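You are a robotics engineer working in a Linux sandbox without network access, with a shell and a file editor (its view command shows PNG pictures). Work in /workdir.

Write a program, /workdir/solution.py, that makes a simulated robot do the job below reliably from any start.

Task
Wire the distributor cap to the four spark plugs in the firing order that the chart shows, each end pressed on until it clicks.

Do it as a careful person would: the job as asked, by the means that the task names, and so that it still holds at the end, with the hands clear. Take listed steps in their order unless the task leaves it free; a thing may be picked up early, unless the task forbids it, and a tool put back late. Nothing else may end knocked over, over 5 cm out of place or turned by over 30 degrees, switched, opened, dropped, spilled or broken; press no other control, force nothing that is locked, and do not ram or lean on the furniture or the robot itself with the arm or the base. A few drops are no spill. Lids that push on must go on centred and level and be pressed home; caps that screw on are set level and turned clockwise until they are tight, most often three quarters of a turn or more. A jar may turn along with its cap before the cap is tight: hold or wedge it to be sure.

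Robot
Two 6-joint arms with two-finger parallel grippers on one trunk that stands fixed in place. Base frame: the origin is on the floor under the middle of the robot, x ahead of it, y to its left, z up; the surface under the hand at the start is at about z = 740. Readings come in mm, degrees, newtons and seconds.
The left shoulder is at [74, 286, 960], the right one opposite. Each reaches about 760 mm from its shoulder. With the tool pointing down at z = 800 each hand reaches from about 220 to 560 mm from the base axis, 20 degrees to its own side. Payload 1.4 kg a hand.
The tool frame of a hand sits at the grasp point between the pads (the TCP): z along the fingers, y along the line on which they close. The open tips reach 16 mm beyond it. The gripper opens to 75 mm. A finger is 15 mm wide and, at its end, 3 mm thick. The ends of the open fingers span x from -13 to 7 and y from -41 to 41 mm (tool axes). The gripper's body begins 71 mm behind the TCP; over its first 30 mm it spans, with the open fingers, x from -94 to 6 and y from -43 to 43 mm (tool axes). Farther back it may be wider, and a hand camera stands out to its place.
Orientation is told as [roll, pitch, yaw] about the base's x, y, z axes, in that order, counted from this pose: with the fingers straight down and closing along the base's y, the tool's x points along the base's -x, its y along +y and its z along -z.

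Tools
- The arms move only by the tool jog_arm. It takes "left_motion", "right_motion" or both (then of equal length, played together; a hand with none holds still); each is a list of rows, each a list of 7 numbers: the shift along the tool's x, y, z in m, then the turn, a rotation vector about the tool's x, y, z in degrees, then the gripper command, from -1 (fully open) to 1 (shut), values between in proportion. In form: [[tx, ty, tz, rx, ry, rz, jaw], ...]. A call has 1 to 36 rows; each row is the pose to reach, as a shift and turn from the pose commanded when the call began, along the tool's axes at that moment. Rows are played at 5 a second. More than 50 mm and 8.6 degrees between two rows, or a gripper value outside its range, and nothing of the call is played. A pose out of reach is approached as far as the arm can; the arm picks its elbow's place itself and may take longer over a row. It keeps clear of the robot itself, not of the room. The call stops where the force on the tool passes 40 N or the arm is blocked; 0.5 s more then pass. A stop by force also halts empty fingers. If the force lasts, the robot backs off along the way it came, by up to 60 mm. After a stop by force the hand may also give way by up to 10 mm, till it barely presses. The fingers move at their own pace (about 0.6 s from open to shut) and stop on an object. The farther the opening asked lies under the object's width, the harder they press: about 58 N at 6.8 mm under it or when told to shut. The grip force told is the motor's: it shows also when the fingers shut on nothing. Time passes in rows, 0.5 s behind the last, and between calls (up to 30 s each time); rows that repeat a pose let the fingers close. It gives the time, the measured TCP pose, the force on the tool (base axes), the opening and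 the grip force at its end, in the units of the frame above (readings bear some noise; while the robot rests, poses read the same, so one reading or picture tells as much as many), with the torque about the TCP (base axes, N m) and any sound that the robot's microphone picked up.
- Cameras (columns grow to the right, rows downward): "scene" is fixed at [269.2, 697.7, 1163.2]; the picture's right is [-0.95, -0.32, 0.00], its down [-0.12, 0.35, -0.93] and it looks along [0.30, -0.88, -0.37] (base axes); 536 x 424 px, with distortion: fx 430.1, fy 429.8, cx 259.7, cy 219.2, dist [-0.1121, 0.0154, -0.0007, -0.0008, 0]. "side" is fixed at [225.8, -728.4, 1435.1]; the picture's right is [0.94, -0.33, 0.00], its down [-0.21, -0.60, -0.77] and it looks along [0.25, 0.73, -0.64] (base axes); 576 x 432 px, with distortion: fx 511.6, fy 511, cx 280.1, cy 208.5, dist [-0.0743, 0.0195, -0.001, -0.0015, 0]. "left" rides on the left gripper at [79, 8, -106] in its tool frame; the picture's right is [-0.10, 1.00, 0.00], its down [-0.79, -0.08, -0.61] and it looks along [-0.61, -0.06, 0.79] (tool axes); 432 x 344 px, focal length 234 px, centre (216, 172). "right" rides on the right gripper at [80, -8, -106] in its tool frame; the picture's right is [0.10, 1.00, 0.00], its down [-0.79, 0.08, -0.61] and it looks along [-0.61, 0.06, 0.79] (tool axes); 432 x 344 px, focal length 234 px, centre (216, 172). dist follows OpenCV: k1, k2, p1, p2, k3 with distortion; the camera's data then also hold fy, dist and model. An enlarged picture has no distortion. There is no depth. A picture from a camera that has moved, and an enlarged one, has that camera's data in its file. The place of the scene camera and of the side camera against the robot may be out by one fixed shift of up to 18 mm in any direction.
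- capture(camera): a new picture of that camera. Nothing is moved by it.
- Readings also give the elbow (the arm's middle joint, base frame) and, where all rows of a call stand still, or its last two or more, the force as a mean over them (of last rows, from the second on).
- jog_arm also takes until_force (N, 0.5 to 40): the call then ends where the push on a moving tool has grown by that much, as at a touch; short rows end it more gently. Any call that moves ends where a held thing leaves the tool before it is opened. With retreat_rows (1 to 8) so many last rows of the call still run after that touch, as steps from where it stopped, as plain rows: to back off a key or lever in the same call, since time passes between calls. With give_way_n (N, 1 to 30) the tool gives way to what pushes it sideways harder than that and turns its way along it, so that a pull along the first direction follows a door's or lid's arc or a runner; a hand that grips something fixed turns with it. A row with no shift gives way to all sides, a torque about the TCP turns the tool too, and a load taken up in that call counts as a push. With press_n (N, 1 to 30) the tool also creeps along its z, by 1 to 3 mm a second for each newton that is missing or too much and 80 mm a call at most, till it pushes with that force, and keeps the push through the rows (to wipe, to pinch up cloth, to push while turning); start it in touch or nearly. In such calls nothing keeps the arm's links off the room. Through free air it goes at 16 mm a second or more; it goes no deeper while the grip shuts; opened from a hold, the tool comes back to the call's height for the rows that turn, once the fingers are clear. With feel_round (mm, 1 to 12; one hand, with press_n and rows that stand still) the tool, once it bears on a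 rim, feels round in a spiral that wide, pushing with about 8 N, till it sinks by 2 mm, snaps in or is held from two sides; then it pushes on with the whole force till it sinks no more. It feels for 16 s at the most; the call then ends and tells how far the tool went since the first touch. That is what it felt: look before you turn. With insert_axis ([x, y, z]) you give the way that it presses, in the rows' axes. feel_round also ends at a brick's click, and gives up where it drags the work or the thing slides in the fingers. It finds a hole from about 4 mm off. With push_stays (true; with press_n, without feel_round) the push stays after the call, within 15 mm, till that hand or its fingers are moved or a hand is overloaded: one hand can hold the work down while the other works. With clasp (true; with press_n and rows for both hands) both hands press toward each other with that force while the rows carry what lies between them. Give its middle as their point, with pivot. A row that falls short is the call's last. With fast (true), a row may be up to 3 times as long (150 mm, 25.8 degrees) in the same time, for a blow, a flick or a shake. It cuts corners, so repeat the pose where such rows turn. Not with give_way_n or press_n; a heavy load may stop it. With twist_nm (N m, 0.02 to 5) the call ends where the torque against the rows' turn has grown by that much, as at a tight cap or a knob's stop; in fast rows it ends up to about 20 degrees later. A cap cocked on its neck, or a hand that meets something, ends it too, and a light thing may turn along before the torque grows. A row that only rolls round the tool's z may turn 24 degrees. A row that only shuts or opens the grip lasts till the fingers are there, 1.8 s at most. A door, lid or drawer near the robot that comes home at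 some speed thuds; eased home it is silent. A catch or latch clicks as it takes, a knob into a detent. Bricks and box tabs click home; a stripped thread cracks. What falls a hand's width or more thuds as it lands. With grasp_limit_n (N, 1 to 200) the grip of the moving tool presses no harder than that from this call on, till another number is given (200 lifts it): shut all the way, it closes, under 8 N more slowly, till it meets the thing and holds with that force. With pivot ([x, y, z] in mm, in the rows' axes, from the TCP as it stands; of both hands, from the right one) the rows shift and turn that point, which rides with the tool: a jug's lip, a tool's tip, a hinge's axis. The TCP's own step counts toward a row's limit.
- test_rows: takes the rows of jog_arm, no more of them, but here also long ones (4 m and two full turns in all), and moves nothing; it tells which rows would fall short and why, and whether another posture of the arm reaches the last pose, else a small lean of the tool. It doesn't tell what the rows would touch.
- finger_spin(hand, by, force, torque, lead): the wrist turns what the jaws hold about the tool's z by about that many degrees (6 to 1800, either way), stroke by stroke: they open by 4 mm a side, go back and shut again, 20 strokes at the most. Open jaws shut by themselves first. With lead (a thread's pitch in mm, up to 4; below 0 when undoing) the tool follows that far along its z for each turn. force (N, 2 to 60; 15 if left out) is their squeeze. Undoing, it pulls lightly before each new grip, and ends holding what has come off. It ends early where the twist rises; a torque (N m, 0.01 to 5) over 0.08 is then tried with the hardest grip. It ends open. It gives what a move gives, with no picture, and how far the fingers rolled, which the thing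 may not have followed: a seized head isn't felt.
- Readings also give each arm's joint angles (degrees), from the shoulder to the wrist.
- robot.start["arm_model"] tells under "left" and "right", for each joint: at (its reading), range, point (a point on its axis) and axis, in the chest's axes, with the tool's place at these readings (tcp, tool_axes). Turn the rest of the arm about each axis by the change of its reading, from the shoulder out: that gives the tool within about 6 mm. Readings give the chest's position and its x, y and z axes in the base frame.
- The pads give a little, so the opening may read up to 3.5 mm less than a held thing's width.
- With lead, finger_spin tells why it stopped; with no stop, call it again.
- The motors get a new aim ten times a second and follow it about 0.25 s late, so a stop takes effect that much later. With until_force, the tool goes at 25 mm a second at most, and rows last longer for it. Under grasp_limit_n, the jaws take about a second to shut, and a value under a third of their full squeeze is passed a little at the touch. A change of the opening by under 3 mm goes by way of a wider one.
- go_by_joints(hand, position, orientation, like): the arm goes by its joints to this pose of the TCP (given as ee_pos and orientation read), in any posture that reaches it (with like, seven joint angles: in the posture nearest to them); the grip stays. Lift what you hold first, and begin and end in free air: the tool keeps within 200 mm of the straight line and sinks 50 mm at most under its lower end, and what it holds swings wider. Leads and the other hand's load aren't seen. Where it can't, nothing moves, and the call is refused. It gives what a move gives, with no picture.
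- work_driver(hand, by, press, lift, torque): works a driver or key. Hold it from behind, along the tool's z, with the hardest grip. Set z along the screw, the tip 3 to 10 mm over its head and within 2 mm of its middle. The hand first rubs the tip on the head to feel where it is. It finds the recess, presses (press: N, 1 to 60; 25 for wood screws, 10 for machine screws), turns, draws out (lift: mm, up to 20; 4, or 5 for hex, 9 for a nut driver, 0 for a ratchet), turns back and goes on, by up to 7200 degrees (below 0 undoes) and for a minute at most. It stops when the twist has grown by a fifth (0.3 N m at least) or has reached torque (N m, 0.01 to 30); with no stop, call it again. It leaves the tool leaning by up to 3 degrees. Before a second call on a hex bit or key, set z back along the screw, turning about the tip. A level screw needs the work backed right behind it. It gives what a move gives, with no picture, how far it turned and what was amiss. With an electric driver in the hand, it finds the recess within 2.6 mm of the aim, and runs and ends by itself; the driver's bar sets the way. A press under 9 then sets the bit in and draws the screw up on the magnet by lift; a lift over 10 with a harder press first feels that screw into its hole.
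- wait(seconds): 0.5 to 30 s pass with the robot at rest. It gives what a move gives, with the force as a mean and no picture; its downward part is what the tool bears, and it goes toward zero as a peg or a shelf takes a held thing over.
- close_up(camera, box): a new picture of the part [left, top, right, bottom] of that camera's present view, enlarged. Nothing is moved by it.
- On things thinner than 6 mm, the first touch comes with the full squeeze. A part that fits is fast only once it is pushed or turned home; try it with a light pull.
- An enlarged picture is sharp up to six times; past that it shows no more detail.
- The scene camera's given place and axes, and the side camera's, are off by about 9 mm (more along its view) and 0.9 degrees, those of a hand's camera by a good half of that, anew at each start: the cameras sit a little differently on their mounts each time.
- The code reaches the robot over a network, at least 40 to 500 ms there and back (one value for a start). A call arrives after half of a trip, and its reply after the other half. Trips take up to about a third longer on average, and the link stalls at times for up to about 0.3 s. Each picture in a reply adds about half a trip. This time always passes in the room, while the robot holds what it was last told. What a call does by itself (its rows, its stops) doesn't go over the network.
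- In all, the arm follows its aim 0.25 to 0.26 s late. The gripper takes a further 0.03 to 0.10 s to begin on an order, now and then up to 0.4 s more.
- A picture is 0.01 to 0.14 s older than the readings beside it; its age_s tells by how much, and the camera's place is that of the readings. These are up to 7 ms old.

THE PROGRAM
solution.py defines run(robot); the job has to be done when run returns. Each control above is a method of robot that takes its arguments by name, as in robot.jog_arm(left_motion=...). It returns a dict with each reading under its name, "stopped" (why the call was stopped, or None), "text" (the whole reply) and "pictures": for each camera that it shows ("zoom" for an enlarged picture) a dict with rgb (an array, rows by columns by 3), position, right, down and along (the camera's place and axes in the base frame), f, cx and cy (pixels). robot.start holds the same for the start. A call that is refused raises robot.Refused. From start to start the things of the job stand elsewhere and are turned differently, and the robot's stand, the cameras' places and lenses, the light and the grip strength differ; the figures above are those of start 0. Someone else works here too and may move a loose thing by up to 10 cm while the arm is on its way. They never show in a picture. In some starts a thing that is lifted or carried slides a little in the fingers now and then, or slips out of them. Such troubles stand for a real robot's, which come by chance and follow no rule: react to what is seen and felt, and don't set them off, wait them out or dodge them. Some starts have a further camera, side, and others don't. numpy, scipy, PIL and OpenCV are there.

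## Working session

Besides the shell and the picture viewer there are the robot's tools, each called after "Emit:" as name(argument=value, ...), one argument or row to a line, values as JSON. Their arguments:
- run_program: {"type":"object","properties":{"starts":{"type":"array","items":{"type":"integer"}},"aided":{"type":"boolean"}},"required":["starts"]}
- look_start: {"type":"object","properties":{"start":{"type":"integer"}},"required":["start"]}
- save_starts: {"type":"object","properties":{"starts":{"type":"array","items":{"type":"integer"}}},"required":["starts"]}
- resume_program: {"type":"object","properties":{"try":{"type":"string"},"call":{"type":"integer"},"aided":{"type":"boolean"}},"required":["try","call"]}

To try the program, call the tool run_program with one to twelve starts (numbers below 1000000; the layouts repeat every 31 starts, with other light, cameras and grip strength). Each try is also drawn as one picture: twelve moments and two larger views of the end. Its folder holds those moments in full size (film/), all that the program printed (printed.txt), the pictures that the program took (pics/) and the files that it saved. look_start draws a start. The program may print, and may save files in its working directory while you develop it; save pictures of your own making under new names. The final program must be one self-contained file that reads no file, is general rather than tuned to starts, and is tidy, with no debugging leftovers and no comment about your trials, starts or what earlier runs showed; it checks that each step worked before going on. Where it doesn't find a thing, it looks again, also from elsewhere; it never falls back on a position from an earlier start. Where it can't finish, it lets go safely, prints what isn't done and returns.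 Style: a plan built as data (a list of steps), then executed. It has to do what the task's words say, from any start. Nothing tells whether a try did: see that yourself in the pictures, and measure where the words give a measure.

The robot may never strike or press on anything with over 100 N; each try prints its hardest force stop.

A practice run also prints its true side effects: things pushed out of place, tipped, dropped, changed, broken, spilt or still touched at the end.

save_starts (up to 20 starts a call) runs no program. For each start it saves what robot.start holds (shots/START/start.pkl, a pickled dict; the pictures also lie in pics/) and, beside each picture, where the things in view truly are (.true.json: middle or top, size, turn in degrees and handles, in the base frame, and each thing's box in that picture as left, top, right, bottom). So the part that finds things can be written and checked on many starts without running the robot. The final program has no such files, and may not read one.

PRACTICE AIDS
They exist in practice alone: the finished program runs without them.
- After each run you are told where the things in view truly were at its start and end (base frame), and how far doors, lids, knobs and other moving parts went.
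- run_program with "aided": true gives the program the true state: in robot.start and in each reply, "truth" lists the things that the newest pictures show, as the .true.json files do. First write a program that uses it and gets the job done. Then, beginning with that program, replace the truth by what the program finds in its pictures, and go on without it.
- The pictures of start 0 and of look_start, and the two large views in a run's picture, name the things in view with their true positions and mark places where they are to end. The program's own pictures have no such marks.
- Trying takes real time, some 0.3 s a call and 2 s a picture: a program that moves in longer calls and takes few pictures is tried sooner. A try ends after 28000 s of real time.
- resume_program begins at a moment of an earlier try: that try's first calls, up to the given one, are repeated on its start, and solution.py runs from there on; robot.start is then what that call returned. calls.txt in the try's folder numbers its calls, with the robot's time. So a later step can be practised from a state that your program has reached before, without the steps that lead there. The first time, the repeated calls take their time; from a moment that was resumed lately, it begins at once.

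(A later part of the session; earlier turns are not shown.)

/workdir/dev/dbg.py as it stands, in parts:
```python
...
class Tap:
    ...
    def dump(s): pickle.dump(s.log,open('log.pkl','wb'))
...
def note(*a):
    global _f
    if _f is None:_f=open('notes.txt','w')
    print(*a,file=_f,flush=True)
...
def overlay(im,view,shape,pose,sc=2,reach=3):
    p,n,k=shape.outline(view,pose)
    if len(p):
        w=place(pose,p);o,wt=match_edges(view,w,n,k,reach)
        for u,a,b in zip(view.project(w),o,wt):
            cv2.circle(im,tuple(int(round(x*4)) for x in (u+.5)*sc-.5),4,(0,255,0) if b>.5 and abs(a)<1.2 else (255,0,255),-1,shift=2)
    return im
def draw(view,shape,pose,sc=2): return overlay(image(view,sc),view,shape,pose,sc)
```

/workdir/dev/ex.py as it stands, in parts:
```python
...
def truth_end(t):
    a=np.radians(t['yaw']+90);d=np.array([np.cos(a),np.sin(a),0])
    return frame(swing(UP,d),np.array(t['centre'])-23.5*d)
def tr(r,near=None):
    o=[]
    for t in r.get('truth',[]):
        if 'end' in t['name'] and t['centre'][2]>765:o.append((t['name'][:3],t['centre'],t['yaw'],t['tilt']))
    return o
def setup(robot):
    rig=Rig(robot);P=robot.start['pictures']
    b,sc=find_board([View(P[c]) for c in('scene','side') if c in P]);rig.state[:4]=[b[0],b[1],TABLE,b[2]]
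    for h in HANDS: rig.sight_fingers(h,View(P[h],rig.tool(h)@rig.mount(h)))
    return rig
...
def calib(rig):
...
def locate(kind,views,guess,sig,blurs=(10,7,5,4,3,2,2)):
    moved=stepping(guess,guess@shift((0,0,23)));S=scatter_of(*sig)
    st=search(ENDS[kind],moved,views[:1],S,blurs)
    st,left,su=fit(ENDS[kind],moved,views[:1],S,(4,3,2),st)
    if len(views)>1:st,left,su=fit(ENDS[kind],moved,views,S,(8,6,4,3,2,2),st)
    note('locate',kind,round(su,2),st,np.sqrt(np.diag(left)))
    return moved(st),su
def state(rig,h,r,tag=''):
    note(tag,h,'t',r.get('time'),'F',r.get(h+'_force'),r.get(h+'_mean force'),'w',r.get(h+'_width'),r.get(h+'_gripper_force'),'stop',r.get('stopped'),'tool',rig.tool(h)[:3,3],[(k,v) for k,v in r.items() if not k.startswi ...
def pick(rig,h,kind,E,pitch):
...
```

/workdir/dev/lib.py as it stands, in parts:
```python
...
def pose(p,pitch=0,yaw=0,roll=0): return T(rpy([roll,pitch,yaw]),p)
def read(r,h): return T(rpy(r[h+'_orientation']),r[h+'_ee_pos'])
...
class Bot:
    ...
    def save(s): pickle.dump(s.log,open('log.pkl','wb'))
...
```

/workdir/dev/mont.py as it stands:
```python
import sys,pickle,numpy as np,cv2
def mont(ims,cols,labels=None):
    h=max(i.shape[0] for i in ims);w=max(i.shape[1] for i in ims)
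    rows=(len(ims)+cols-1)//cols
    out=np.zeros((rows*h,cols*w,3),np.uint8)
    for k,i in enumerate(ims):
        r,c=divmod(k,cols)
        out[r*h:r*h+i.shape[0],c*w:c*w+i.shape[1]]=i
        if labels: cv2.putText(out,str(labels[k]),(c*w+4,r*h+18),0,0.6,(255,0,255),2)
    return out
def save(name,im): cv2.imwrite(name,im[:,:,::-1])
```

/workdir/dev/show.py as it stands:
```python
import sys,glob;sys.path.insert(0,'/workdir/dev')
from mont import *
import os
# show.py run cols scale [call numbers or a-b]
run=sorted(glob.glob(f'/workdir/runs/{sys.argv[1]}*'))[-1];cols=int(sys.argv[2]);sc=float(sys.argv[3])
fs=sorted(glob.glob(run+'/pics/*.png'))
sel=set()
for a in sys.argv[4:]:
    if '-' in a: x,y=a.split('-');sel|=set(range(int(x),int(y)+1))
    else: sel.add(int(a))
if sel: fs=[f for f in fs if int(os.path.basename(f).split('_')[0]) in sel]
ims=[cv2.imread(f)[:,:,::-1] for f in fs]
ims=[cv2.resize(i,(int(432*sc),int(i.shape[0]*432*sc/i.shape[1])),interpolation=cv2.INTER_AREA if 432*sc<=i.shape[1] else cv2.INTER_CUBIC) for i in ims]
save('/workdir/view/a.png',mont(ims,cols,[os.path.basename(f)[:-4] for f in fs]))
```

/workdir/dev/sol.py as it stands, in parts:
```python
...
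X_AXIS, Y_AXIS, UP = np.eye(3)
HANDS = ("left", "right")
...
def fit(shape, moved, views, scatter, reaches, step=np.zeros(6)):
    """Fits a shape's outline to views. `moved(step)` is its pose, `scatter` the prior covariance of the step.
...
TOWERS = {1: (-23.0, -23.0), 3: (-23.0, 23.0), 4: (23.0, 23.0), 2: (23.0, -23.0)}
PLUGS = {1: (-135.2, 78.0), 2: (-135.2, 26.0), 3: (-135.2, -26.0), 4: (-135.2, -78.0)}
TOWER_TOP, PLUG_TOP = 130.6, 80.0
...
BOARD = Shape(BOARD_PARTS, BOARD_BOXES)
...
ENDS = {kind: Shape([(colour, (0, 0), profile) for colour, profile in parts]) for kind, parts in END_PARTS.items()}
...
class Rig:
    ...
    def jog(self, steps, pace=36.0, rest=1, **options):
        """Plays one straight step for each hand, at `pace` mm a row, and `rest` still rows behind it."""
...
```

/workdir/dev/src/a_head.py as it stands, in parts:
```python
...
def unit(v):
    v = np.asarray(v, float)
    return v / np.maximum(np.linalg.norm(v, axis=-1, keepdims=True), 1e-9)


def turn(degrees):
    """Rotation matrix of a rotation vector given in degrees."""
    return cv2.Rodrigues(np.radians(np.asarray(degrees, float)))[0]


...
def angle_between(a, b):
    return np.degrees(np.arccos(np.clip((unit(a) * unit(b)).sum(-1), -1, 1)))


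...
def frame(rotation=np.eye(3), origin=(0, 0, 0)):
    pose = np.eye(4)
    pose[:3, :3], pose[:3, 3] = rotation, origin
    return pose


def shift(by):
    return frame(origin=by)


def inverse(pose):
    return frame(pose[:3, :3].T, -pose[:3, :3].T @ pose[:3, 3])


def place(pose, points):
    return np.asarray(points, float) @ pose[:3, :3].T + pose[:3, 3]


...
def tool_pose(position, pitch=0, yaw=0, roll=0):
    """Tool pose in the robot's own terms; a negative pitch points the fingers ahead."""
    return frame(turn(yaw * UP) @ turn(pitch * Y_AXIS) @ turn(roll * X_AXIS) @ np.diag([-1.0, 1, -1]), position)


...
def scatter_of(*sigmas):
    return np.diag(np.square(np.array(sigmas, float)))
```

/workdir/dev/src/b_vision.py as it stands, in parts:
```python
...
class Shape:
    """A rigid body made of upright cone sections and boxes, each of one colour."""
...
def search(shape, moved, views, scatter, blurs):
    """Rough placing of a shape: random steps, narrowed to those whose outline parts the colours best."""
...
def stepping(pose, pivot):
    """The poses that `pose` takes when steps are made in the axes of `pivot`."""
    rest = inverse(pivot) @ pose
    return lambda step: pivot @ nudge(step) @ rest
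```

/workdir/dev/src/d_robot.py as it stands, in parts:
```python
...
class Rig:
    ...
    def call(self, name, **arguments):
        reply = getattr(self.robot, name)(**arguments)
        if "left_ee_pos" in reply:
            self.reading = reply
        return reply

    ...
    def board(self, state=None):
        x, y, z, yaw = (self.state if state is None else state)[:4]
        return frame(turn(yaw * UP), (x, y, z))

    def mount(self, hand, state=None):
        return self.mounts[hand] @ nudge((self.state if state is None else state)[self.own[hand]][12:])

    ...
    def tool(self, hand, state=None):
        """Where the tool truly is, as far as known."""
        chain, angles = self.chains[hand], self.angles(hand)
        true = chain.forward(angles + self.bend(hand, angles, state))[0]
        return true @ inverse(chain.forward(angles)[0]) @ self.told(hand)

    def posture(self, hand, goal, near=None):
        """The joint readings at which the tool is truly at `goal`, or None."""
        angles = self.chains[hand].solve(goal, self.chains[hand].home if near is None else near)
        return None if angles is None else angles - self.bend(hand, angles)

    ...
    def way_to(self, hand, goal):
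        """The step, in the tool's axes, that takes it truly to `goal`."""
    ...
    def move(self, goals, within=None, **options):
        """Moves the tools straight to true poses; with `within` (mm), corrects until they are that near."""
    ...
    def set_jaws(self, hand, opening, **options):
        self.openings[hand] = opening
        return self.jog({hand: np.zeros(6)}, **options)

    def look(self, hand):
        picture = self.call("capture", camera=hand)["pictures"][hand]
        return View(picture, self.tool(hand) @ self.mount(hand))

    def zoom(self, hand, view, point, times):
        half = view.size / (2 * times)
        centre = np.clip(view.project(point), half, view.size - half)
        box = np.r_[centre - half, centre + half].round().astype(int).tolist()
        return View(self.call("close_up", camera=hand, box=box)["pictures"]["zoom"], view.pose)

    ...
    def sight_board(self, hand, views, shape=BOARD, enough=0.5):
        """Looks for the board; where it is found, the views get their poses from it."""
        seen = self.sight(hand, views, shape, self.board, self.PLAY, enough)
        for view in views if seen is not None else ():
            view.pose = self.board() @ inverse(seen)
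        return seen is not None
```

View /workdir/runs/008_start0/film.png

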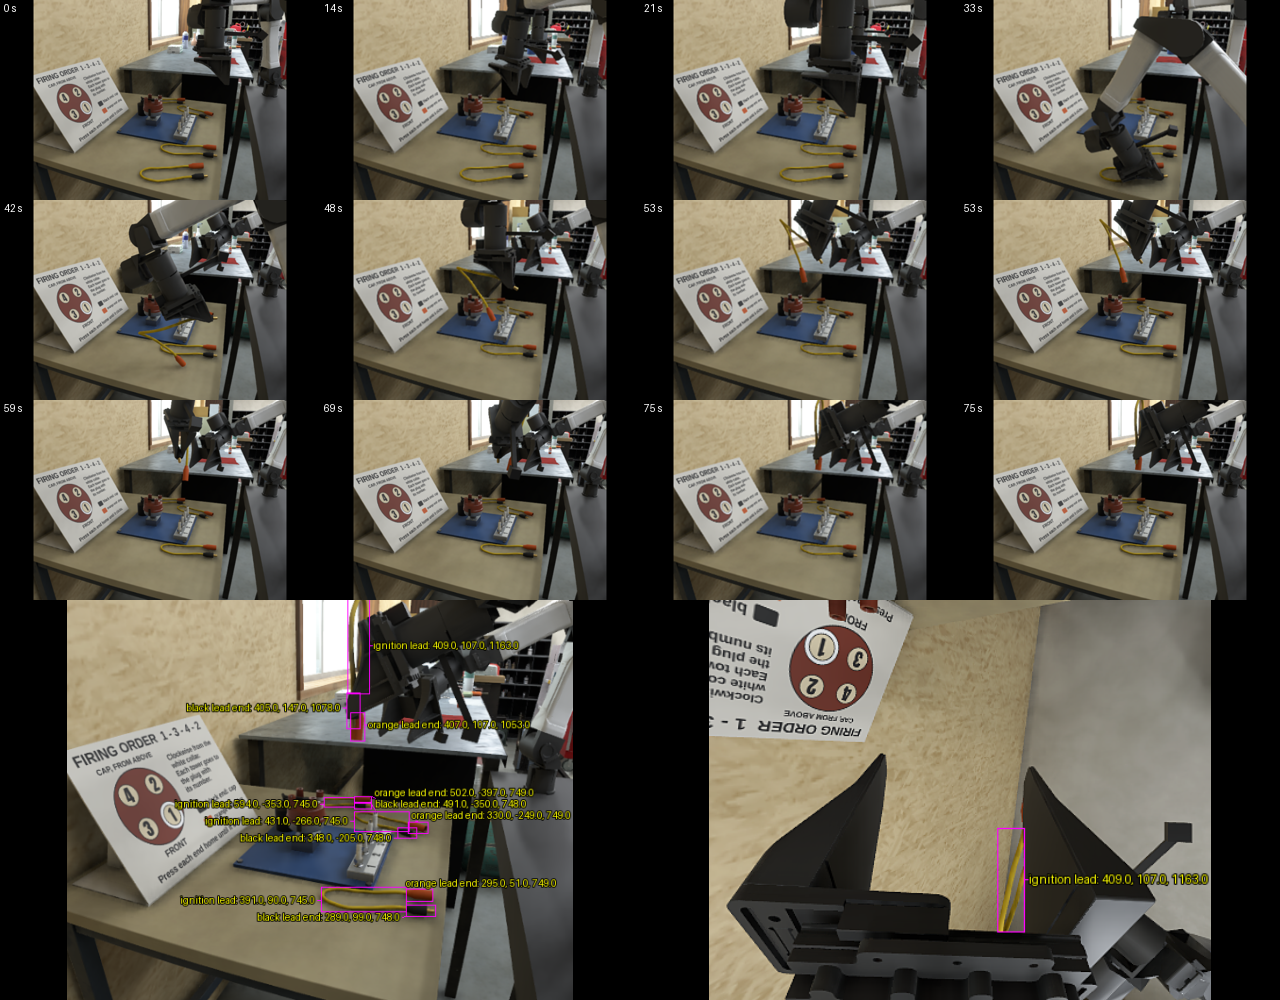

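View /workdir/runs/008_start0/pick_left.png

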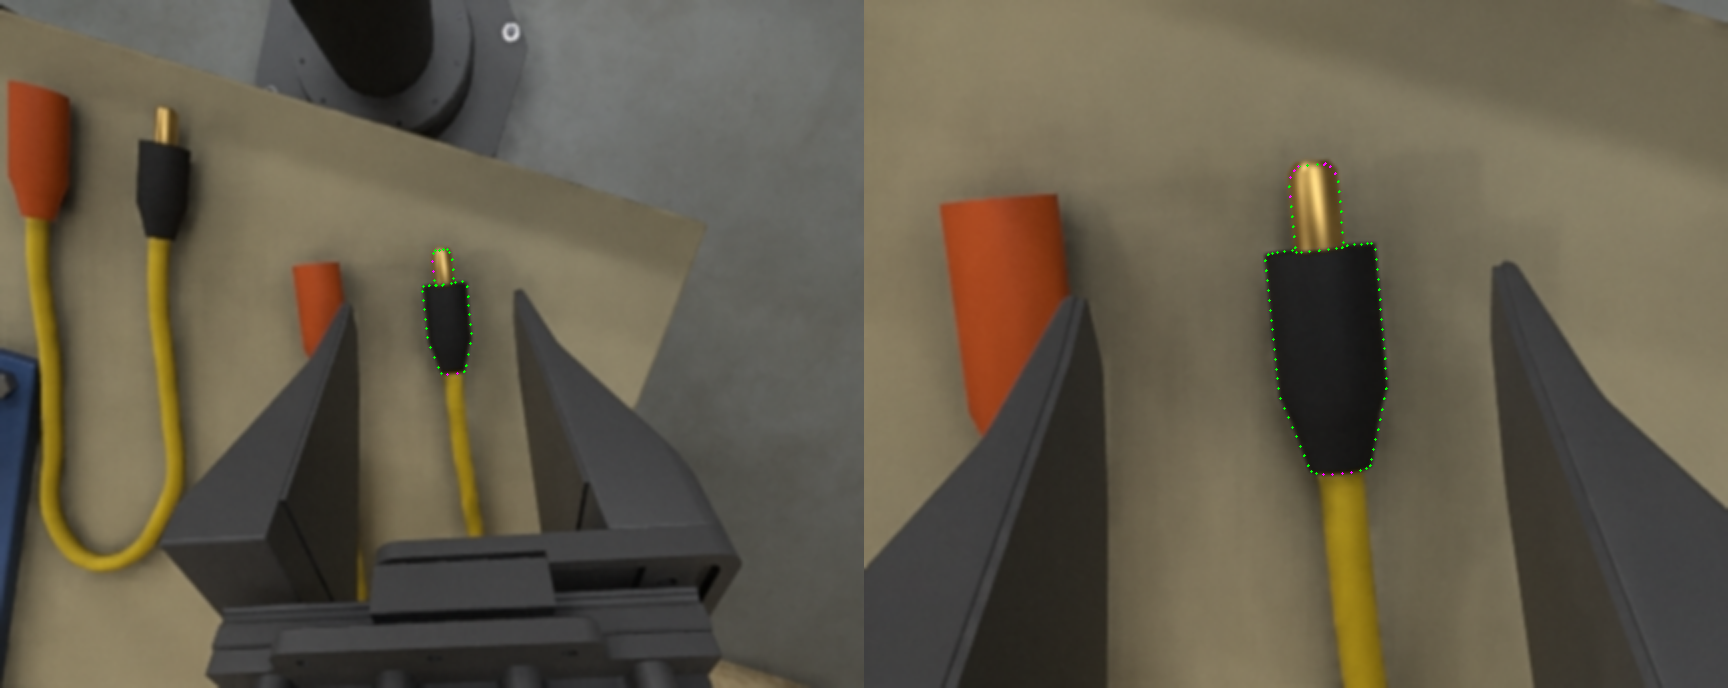

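```bash
cd /workdir; ls runs/008_start0/pics/*.png | tr '\n' ' ' | sed 's/runs\/008_start0\/pics\///g'; python3 dev/show.py 008 4 0.9 9 11 13 3 33 36 43 50 57 64 71 78
```

```text
000_left.png 000_right.png 000_scene.png 000_side.png 003_right.png 006_right.png 008_right.png 012_left.png 014_left.png 016_left.png 022_left.png 023_zoom.png 036_right.png 037_right.png 038_right.png 039_right.png 041_scene.png 043_right.png 044_right.png 045_right.png 046_right.png 049_scene.png 051_right.png 052_right.png 053_right.png 054_right.png 057_scene.png 059_right.png 060_right.png 061_right.png 062_right.png 065_scene.png 067_right.png 068_right.png 069_right.png 070_right.png 072_scene.png 074_right.png 075_right.png 076_right.png 077_right.png 079_scene.png 081_right.png 082_right.png 083_right.png 084_right.png 087_scene.png 088_left.png 
```

```bash
cd /workdir; python3 dev/show.py 008 4 0.9 3 12 36 43 51 59 74 88
```

```text
(no output)
```

View /workdir/view/a.png

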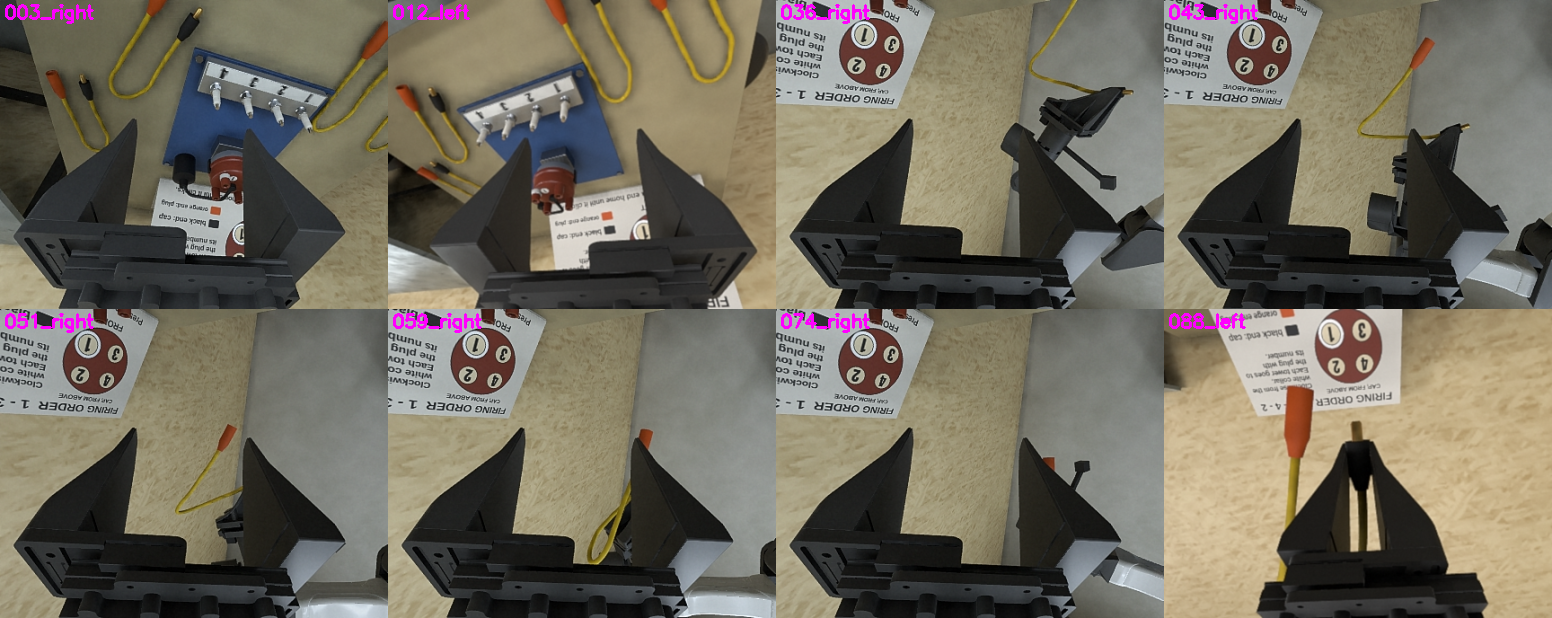

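```bash
cd /workdir; sed -n '1,4p;30,42p' runs/008_start0/calls.txt | cut -c1-200; cat >> dev/dbg.py <<'E'
class Replay(Tap):
    """answers the first n calls from an earlier log, then goes live"""
    def __init__(s,robot,run,n):
        s.old=pickle.load(open(f'/workdir/runs/{run}/log.pkl','rb'))[:n+1]
        s._r=robot;s.start=s.old[0][2];s.Refused=getattr(robot,'Refused',Exception);s.log=[s.old[0]]
    def __getattr__(s,name):
        def g(**kw):
            k=len(s.log)
            if k<len(s.old):
                assert s.old[k][0]==name,(k,name,s.old[k][0])
                r=s.old[k][2]
            else:
                if s._r is None: raise StopIteration
                r=getattr(s._r,name)(**kw)
            s.log.append((name,kw,r));return r
        return g
E
cat >> dev/ex.py <<'E'
def grasp(slant,height,spin=0):
    c,s=np.cos(np.radians(slant)),np.sin(np.radians(slant))
    return frame(turn(spin*UP)@np.array([[-c,0,s],[0,1,0],[-s,0,-c]]),(0,0,height))
HANG=np.array([[1,2,-40,-25,12,0],[18,30,-40,-35,14,6],[38,54,-40,-65,20,14],[64,65,-43,-115,28,25],[91,70,-53,-167,36,42]])
def hanging(E):
    tilt=angle_between(E[:3,2],UP);az=np.degrees(np.arctan2(E[1,2],E[0,2]))
    a,b,c,t,y=[np.interp(tilt,HANG[:,0],HANG[:,k]) for k in range(1,6)]
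    return frame(turn((az+y)*UP)@turn(t*Y_AXIS),place(E,(0,0,23.5))+turn(az*UP)@[a,b,c])@shift((0,0,-23))
def best_grasp(E,az,slant,height):
    G=[E@grasp(slant,height,s) for s in range(0,360,2)]
    want=np.array([np.cos(np.radians(az)),np.sin(np.radians(az))])
    return max(G,key=lambda g:unit(g[:2,2])@want)
def take(rig,h,kind,E,az,tag):
    rig.openings[h]=55
    G=best_grasp(E,az,64,21);note('take posture',rig.posture(h,G),rig.posture(h,G@shift((0,0,-90))))
    rig.move({h:G@shift((0,0,-170))});rig.move({h:G@shift((0,0,-90))})
    v=rig.look(h);note(tr(rig.robot.log[-1][2]))
    E,su=locate(kind,[v],E,(15,15,15,8,8,.01),(16,12,10,7,5,4,3,2,2));ims=[draw(v,ENDS[kind],E,1)]
    note('seen',place(E,(0,0,23)),E[:3,2].round(2).tolist())
    G=best_grasp(E,az,64,21);rig.move({h:G@shift((0,0,-45))},pace=20)
    v=rig.look(h);note(tr(rig.robot.log[-1][2]));z=rig.zoom(h,v,place(E,(0,0,23)),2.5)
    E,su=locate(kind,[v,z],E,(6,6,6,6,6,.01));ims+=[draw(x,ENDS[kind],E,1) for x in(v,z)]
    note('seen',place(E,(0,0,23)),E[:3,2].round(2).tolist())
    G=best_grasp(E,az,64,21);rig.move({h:G},pace=15,within=2)
    v=rig.look(h);z=rig.zoom(h,v,place(E,(0,0,23)),2.5)
    E,su=locate(kind,[v,z],E,(4,4,4,4,4,.01));ims+=[draw(x,ENDS[kind],E,1) for x in(v,z)]
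    held=inverse(rig.tool(h))@E;note('before shut',held[:3,3],held[:3,2].round(2).tolist())
    state(rig,h,rig.set_jaws(h,0),'shut')
    v=rig.look(h);z=rig.zoom(h,v,place(E,(0,0,23)),2.5);ims+=[draw(z,ENDS[kind],E,1)]
    save(f'take{tag}.png',mont(ims,3))
    return flat(held)
def flat(held):
    a=unit(held[:3,2]*[1,0,1]);c=place(held,(0,0,23))*[1,0,1]
    return frame(np.array([np.cross(Y_AXIS,a),Y_AXIS,a]).T,c-23*a)
HELD={'orange':Shape([('orange',(0,0),[(0,8.8),(9,8.8)]),('orange',(0,0),[(33,8.36),(46,4.75)]),('plain',(0,0),[(9,8.8),(33,8.8)]),('plain',(0,0),[(46,3.5),(56,3.5)])]),
      'black':Shape([('brass',(0,0),[(0,2.4),(2,3.75),(12.75,3.75)]),('black',(0,0),[(12.75,8.5),(14,8.5)]),('plain',(0,0),[(14,8.5),(34.3,8.5),(47,4.85)])])}
def over(rig,held,at,top,az,gap):
    B=rig.board();E=frame(turn(az*UP),place(B,(*at,top+gap)))
    G=E@inverse(held)
    if G[:2,2]@E[:2,0]<0:G=E@frame(turn(180*UP))@inverse(held)
    return G
def align(rig,h,kind,held,at,top,az,gap,tag):
    v=rig.look(h);T=rig.tool(h);tip=place(T@held,(0,0,0))
    z=rig.zoom(h,v,tip-[0,0,gap/2],2.2)
    ok=rig.sight_board(h,[v,z],enough=.3);l=rig.last;note('board',ok,round(l['support'],2),round(l['odds']),l['step'],np.sqrt(np.diag(l['left'])))
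    Tt=v.pose@inverse(rig.mount(h));E=Tt@held
    moved=stepping(E,E@shift((0,0,20)));S=scatter_of(2.5,1,3,1,4,.01)
    st=search(HELD[kind],moved,[z],S,(14,10,7,5,4,3,2));st,left,su=fit(HELD[kind],moved,[z],S,(5,4,3,2,2),st)
    E=moved(st);held=inverse(Tt)@E;note('held',round(su,2),st,np.sqrt(np.diag(left)),held[:3,3],held[:3,2].round(2).tolist())
    save(f'align{tag}.png',mont([overlay(draw(x,BOARD,rig.board()),x,HELD[kind],E) for x in(v,z)],2))
    note('miss',place(inverse(rig.board()),E[:3,3])-[*at,top],'tilt',E[:3,2].round(3).tolist())
    return held,T@inverse(Tt)
E
cat > solution.py <<'E'
import sys; sys.path.insert(0,'/workdir/dev')
from ex import *
def run(robot):
    robot=Replay(robot,'008_start0',34)
    try: main(robot)
    finally: robot.dump()
def main(robot):
    rig=setup(robot);calib(rig);h='left'
    T=[t for t in robot.start['truth'] if t['name'].startswith('black')]
    E=truth_end(max(T,key=lambda t:t['centre'][1]))
    pick(rig,h,'black',E,28)
    H={'left':flat(inverse(grasp(62,23.5))@shift((0,0,0)));'x':0} if 0 else None
E
python3 - <<'E'
s=open('/workdir/solution.py').read()
s=s[:s.index("    H={'left'")]+'''    H={'left':flat(shift((-2,0,4))@inverse(grasp(62,23.5)))}
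    note(len(robot.log))
    rig.move({'left':tool_pose((360,150,1040),-10,-15)},pace=25)
    E=hanging(rig.tool('left')@H['left']);note('expected',place(E,(0,0,23)))
    H['right']=take(rig,'right','orange',E,60,'')
    job={'left':('black',TOWERS[3],TOWER_TOP,-68),'right':('orange',PLUGS[3],PLUG_TOP,20)}
    def at(h,gap):return over(rig,H[h],*job[h][1:],gap)
    rig.move({'left':at('left',130),'right':at('right',110)},pace=25)
    rig.call('capture',camera='side')
    rig.move({'left':at('left',50),'right':at('right',50)},pace=25)
    for h in HANDS:
        kind=job[h][0]
        rig.move({h:at(h,14)},within=1.5,pace=15)
        H[h],D=align(rig,h,kind,H[h],*job[h][1:],14,h+'1')
        rig.move({h:D@at(h,4)},within=.8,pace=8)
        H[h],D=align(rig,h,kind,H[h],*job[h][1:],4,h+'2')
        rig.move({h:D@at(h,3)},within=.6,pace=8);note('left',rig.way_to(h,D@at(h,3)),len(robot.log))
        down=-H[h][:3,2]
        for k in range(12):
            r=rig.jog({h:np.r_[3*down,0,0,0]},until_force=25)
            state(rig,h,r,f'push{k}');note('   tip',place(inverse(D@rig.board()),place(rig.tool(h)@H[h],(0,0,0)))-[*job[h][1],job[h][2]])
            if r['stopped'] or 'click' in r['text']:note(r['text']);break
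        v=rig.look(h);rig.zoom(h,v,place(rig.tool(h)@H[h],(0,0,5)),2.5)
    rig.call('capture',camera='side');rig.call('capture',camera='scene')
'''
open('/workdir/solution.py','w').write(s)
E
cd /tmp; mkdir -p rp; cd rp; export OMP_NUM_THREADS=1; python3 -c "
import sys;sys.path.insert(0,'/workdir')
import solution
try: solution.run(None)
except StopIteration: pass
"; tail -5 notes.txt
```

```text
1 2.9 s jog_arm
2 4.5 s jog_arm
3 4.6 s capture
4 6.7 s jog_arm
30 39.4 s capture
31 39.5 s capture
32 39.6 s capture
33 39.7 s capture
34 42.3 s wait
35 42.4 s capture
36 44.8 s jog_arm
37 44.9 s capture
38 45.0 s capture
39 45.1 s capture
40 45.2 s capture
41 47.8 s wait
42 47.8 s capture
shut left t 32.6 F [0.6, -0.6, 2.0] [0.6, -0.05, 1.34] w 15.6 57.7 stop None tool [304.2 219.  753.2] [("left joints allow a turn about the tool's z of", [150.0, -90.0])]
up left t 35.4 F [-1.9, -0.5, -2.6] None w 15.6 58.0 stop None tool [301.1 219.4 941. ] [("left joints allow a turn about the tool's z of", [30.0, -80.0])]
28
expected [385.7 197.7 771.4]
take posture [56.4 70.8 42.3 39.  86.7 -9.2] [56.1 51.4 61.6 39.2 86.6 -9.5]Traceback (most recent call last):
  File "<string>", line 4, in <module>
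    try: solution.run(None)
         ~~~~~~~~~~~~^^^^^^
  File "/workdir/solution.py", line 5, in run
    try: main(robot)
         ~~~~^^^^^^^
  File "/workdir/solution.py", line 16, in main
    H['right']=take(rig,'right','orange',E,60,'')
               ~~~~^^^^^^^^^^^^^^^^^^^^^^^^^^^^^^
  File "/workdir/dev/ex.py", line 69, in take
    rig.move({h:G@shift((0,0,-170))});rig.move({h:G@shift((0,0,-90))})
                                      ~~~~~~~~^^^^^^^^^^^^^^^^^^^^^^^^
  File "/workdir/dev/sol.py", line 534, in move
    reply = self.jog(steps, **options)
  File "/workdir/dev/sol.py", line 528, in jog
    return self.call("jog_arm", **motions, **options)
           ~~~~~~~~~^^^^^^^^^^^^^^^^^^^^^^^^^^^^^^^^^
  File "/workdir/dev/sol.py", line 468, in call
    reply = getattr(self.robot, name)(**arguments)
  File "/workdir/dev/dbg.py", line 39, in g
    assert s.old[k][0]==name,(k,name,s.old[k][0])
           ^^^^^^^^^^^^^^^^^
AssertionError: (30, 'jog_arm', 'capture')
```

```bash
cd /workdir; sed -i "s/'008_start0',34/'008_start0',27/" solution.py; sed -n '24,29p' runs/008_start0/calls.txt
```

```text
24 30.0 s jog_arm
25 31.2 s jog_arm
26 32.6 s jog_arm
27 35.4 s jog_arm
28 38.5 s jog_arm
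29 39.3 s jog_arm
```

Emit:
resume_program(
  try="008_start0",
  call=27,
  aided=true,
)

```text
start 0: the program ran to its end; ended at 106 s after 76 calls; force stops 0; side effects: ig lead a is still touched; ig lead b is still touched; picture: runs/009_start0/film.png
truly, at the start (base frame, mm): ignition lead middle [409.0, 230.0, 745.0]; black lead end middle [307.0, 215.0, 748.0], turned -68.0 degrees; orange lead end middle [325.0, 170.0, 749.0], turned -68.0 degrees; ignition lead middle [391.0, 90.0, 745.0]; black lead end middle [289.0, 99.0, 748.0], turned -83.0 degrees; orange lead end middle [295.0, 51.0, 749.0], turned -83.0 degrees; ignition lead middle [431.0, -266.0, 745.0]; black lead end middle [348.0, -205.0, 748.0], turned -113.0 degrees; orange lead end middle [330.0, -249.0, 749.0], turned -113.0 degrees; ignition lead middle [594.0, -353.0, 745.0]; black lead end middle [491.0, -350.0, 748.0], turned -78.0 degrees; orange lead end middle [502.0, -397.0, 749.0], turned -78.0 degrees
truly, at the end (base frame, mm): ignition lead middle [473.0, -81.0, 949.0]; black lead end middle [537.0, -51.0, 883.0], turned -161.0 degrees; orange lead end middle [422.0, -89.0, 830.0], turned -103.0 degrees; ignition lead middle [391.0, 90.0, 745.0]; black lead end middle [289.0, 99.0, 748.0], turned -83.0 degrees; orange lead end middle [295.0, 51.0, 749.0], turned -83.0 degrees; ignition lead middle [431.0, -266.0, 745.0]; black lead end middle [348.0, -205.0, 748.0], turned -113.0 degrees; orange lead end middle [330.0, -249.0, 749.0], turned -113.0 degrees; ignition lead middle [594.0, -353.0, 745.0]; black lead end middle [491.0, -350.0, 748.0], turned -78.0 degrees; orange lead end middle [502.0, -397.0, 749.0], turned -78.0 degrees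; firing order chart middle [830.0, 24.0, 873.0], turned -90.0 degrees
```

```bash
cd /workdir; tail -n +14 runs/009_start0/notes.txt | sed 's/\[("[a-z]* joints allow[^]]*\])\]*//' | cut -c1-600
```

```text
28
expected [409.   95.4 942.7]
take posture [43.5 27.  90.1 17.2 75.9  6.9] [40.6 11.1 97.3 26.3 73.8  4.8]
[('bla', [359.0, 148.0, 1035.0], -106.0, 54), ('ora', [409.0, 91.0, 940.0], -85.0, 25)]
locate orange 0.9 [ 4.5 -1.5 -0.7  7.1  3.6  0. ] [2.4 2.2 0.5 4.4 4.9 0. ]
seen [413.   94.4 940.2] [0.48, -0.07, 0.87]
[('bla', [359.0, 148.0, 1035.0], -107.0, 54), ('ora', [409.0, 91.0, 940.0], -85.0, 25)]
locate orange 0.94 [-0.9 -0.9 -0.1  5.2 -5.5  0. ] [0.4 0.3 0.1 1.2 1.5 0. ]
seen [412.2  93.4 940.4] [0.4, -0.17, 0.9]
locate orange 0.91 [-0.7 -0.2 -0.6  0.1 -0.2  0. ] [0.3 0.3 0.  0.3 0.3 0. ]
before shut [19.6  0.8  8.8] [-0.9, 0.0, -0.44]
shut right t 50.4 F [0.6, 0.2, -0.3] [0.57, -0.18, 0.2] w 16.6 58.6 stop None tool [410.7  93.8 937. ] 
board True 0.49 2 [ 0.7 -1.2 -2.5  0.   0.5  0.6] [0.4 0.6 0.4 0.2 0.1 0.1]
held 0.61 [-1.2  0.2 -2.9  0.3  0.5 -0. ] [1.6 0.2 0.1 0.6 1.  0. ] [22.   0.3 15.2] [-0.89, -0.01, -0.46]
miss [-1.  -0.5 11.8] tilt [0.009, -0.009, 1.0]
board True 0.6 0 [-0.3 -0.4  0.1 -0.1  0.2 -0.1] [0.3 0.3 0.2 0.1 0.1 0.1]
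held 0.63 [-0.   0.1 -0.   0.2  0.1 -0. ] [1.4 0.2 0.1 0.6 1.  0. ] [22.   0.4 15.1] [-0.89, -0.01, -0.46]
miss [1.7 2.6 0.7] tilt [-0.005, -0.011, 1.0]
left [-0.3 -0.   0.6 -0.   0.   0.1] 61
push0 left t 71.1 F [0.7, -0.3, 0.2] None w 15.6 58.0 stop None tool [527.5 -34.1 900.4] 
   tip [0.2 0.1 3.2]
push1 left t 72.0 F [-1.2, 0.6, 1.2] None w 15.6 58.0 stop None tool [527.9 -34.8 900.5] 
   tip [ 0.7 -0.6  3.3]
push2 left t 73.0 F [0.3, 0.8, 1.2] None w 15.6 58.0 stop None tool [528.5 -34.6 898.4] 
   tip [ 1.3 -0.4  1.2]
push3 left t 74.0 F [0.2, -0.6, 0.6] None w 15.6 57.5 stop None tool [529.4 -35.5 897.8] 
   tip [ 2.4 -1.4  0.6]
push4 left t 75.0 F [-0.2, 0.4, 1.7] None w 15.6 58.3 stop None tool [530.5 -35.9 897.5] 
   tip [ 3.6 -2.   0.3]
push5 left t 76.0 F [-0.4, 0.8, 2.5] None w 15.6 58.2 stop None tool [531.3 -36.  897.4] 
   tip [ 4.6 -2.2  0.3]
push6 left t 76.9 F [0.3, 0.2, 2.9] None w 15.6 57.9 stop None tool [531.7 -36.8 896.9] 
   tip [ 5.1 -3.1 -0.2]
push7 left t 77.9 F [-1.0, 1.2, 2.2] None w 15.6 57.5 stop None tool [532.5 -38.  896.6] 
   tip [ 6.  -4.5 -0.5]
push8 left t 78.9 F [1.5, -0.6, 1.1] None w 15.6 58.0 stop None tool [533.  -38.2 890.7] 
   tip [ 6.6 -4.7 -6.3]
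push9 left t 79.9 F [-0.7, -1.3, 1.8] None w 15.6 58.3 stop None tool [533.2 -38.4 887.8] 
   tip [ 6.8 -5.  -9.2]
push10 left t 80.9 F [0.5, -1.1, 0.8] None w 15.6 57.6 stop None tool [533.1 -38.3 884.5] 
   tip [  6.7  -4.8 -12.5]
push11 left t 81.9 F [-1.1, 1.2, 2.9] None w 15.6 58.1 stop None tool [533.2 -38.3 884.1] 
   tip [  6.8  -4.8 -12.9]
board True 0.63 2 [ 0.7 -0.8 -1.5  0.2 -0.5 -0.6] [0.1 0.1 0.1 0.  0.  0. ]
held 0.65 [ 0.3  0.1  0.8  0.4  0.2 -0. ] [1.2 0.2 0.1 0.5 0.8 0. ] [18.8  0.2  8.7] [-0.9, -0.01, -0.44]
miss [ 1.   1.5 15.1] tilt [0.005, -0.014, 1.0]
board True 0.57 1 [-0.4  0.  -0.   0.1 -0.4 -0.2] [0.1 0.1 0.1 0.  0.  0. ]
held 0.63 [ 0.1 -0.1 -0.   0.2 -0.5  0. ] [1.3 0.2 0.1 0.5 0.4 0. ] [18.7  0.2  8.9] [-0.9, -0.01, -0.45]
miss [1.6 0.7 2.3] tilt [-0.01, -0.002, 1.0]
left [ 1.3 -0.1 -0.4  0.2 -0.   0. ] 88
push0 right t 94.0 F [-0.7, 0.1, 1.5] None w 16.6 57.3 stop None tool [417.7 -87.8 844.9] 
   tip [1.5 1.7 3.7]
push1 right t 95.0 F [0.2, 0.0, 0.6] None w 16.6 58.4 stop None tool [417.6 -88.  841.8] 
   tip [1.3 1.5 0.6]
push2 right t 96.0 F [0.6, 1.2, 0.4] None w 16.6 57.9 stop None tool [418.2 -87.7 839.2] 
   tip [ 2.   1.9 -2.1]
push3 right t 97.0 F [-0.6, 0.9, 2.3] None w 16.6 57.7 stop None tool [418.4 -87.7 836. ] 
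   tip [ 2.2  1.8 -5.3]
push4 right t 98.0 F [-0.6, 0.2, 1.6] None w 16.6 58.2 stop None tool [418.7 -87.3 833.5] 
   tip [ 2.4  2.2 -7.7]
push5 right t 98.9 F [-1.3, 0.2, 3.2] None w 16.6 58.3 stop None tool [418.6 -88.1 832.2] 
   tip [ 2.4  1.5 -9. ]
push6 right t 99.9 F [-3.6, -3.0, 5.1] None w 16.6 58.1 stop None tool [418.5 -88.3 832.1] 
   tip [ 2.5  1.4 -9.2]
push7 right t 100.9 F [-6.7, -3.0, 8.7] None w 16.6 58.1 stop None tool [418.5 -88.4 831.9] 
   tip [ 2.6  1.4 -9.4]
push8 right t 101.9 F [-7.3, -2.3, 8.4] None w 16.6 58.2 stop None tool [419.2 -88.1 831.6] 
   tip [ 3.4  1.7 -9.7]
push9 right t 102.9 F [-8.7, -3.1, 9.5] None w 16.6 58.3 stop None tool [420.  -87.7 830.9] 
   tip [  4.5   2.2 -10.3]
push10 right t 103.8 F [-9.2, -4.4, 10.1] None w 16.6 57.9 stop None tool [420.7 -87.4 830.2] 
   tip [  5.4   2.6 -11.1]
push11 right t 104.8 F [-10.3, -4.6, 10.9] None w 16.6 57.8 stop None tool [421.4 -87.2 829.4] 
   tip [  6.2   2.9 -11.8]
```

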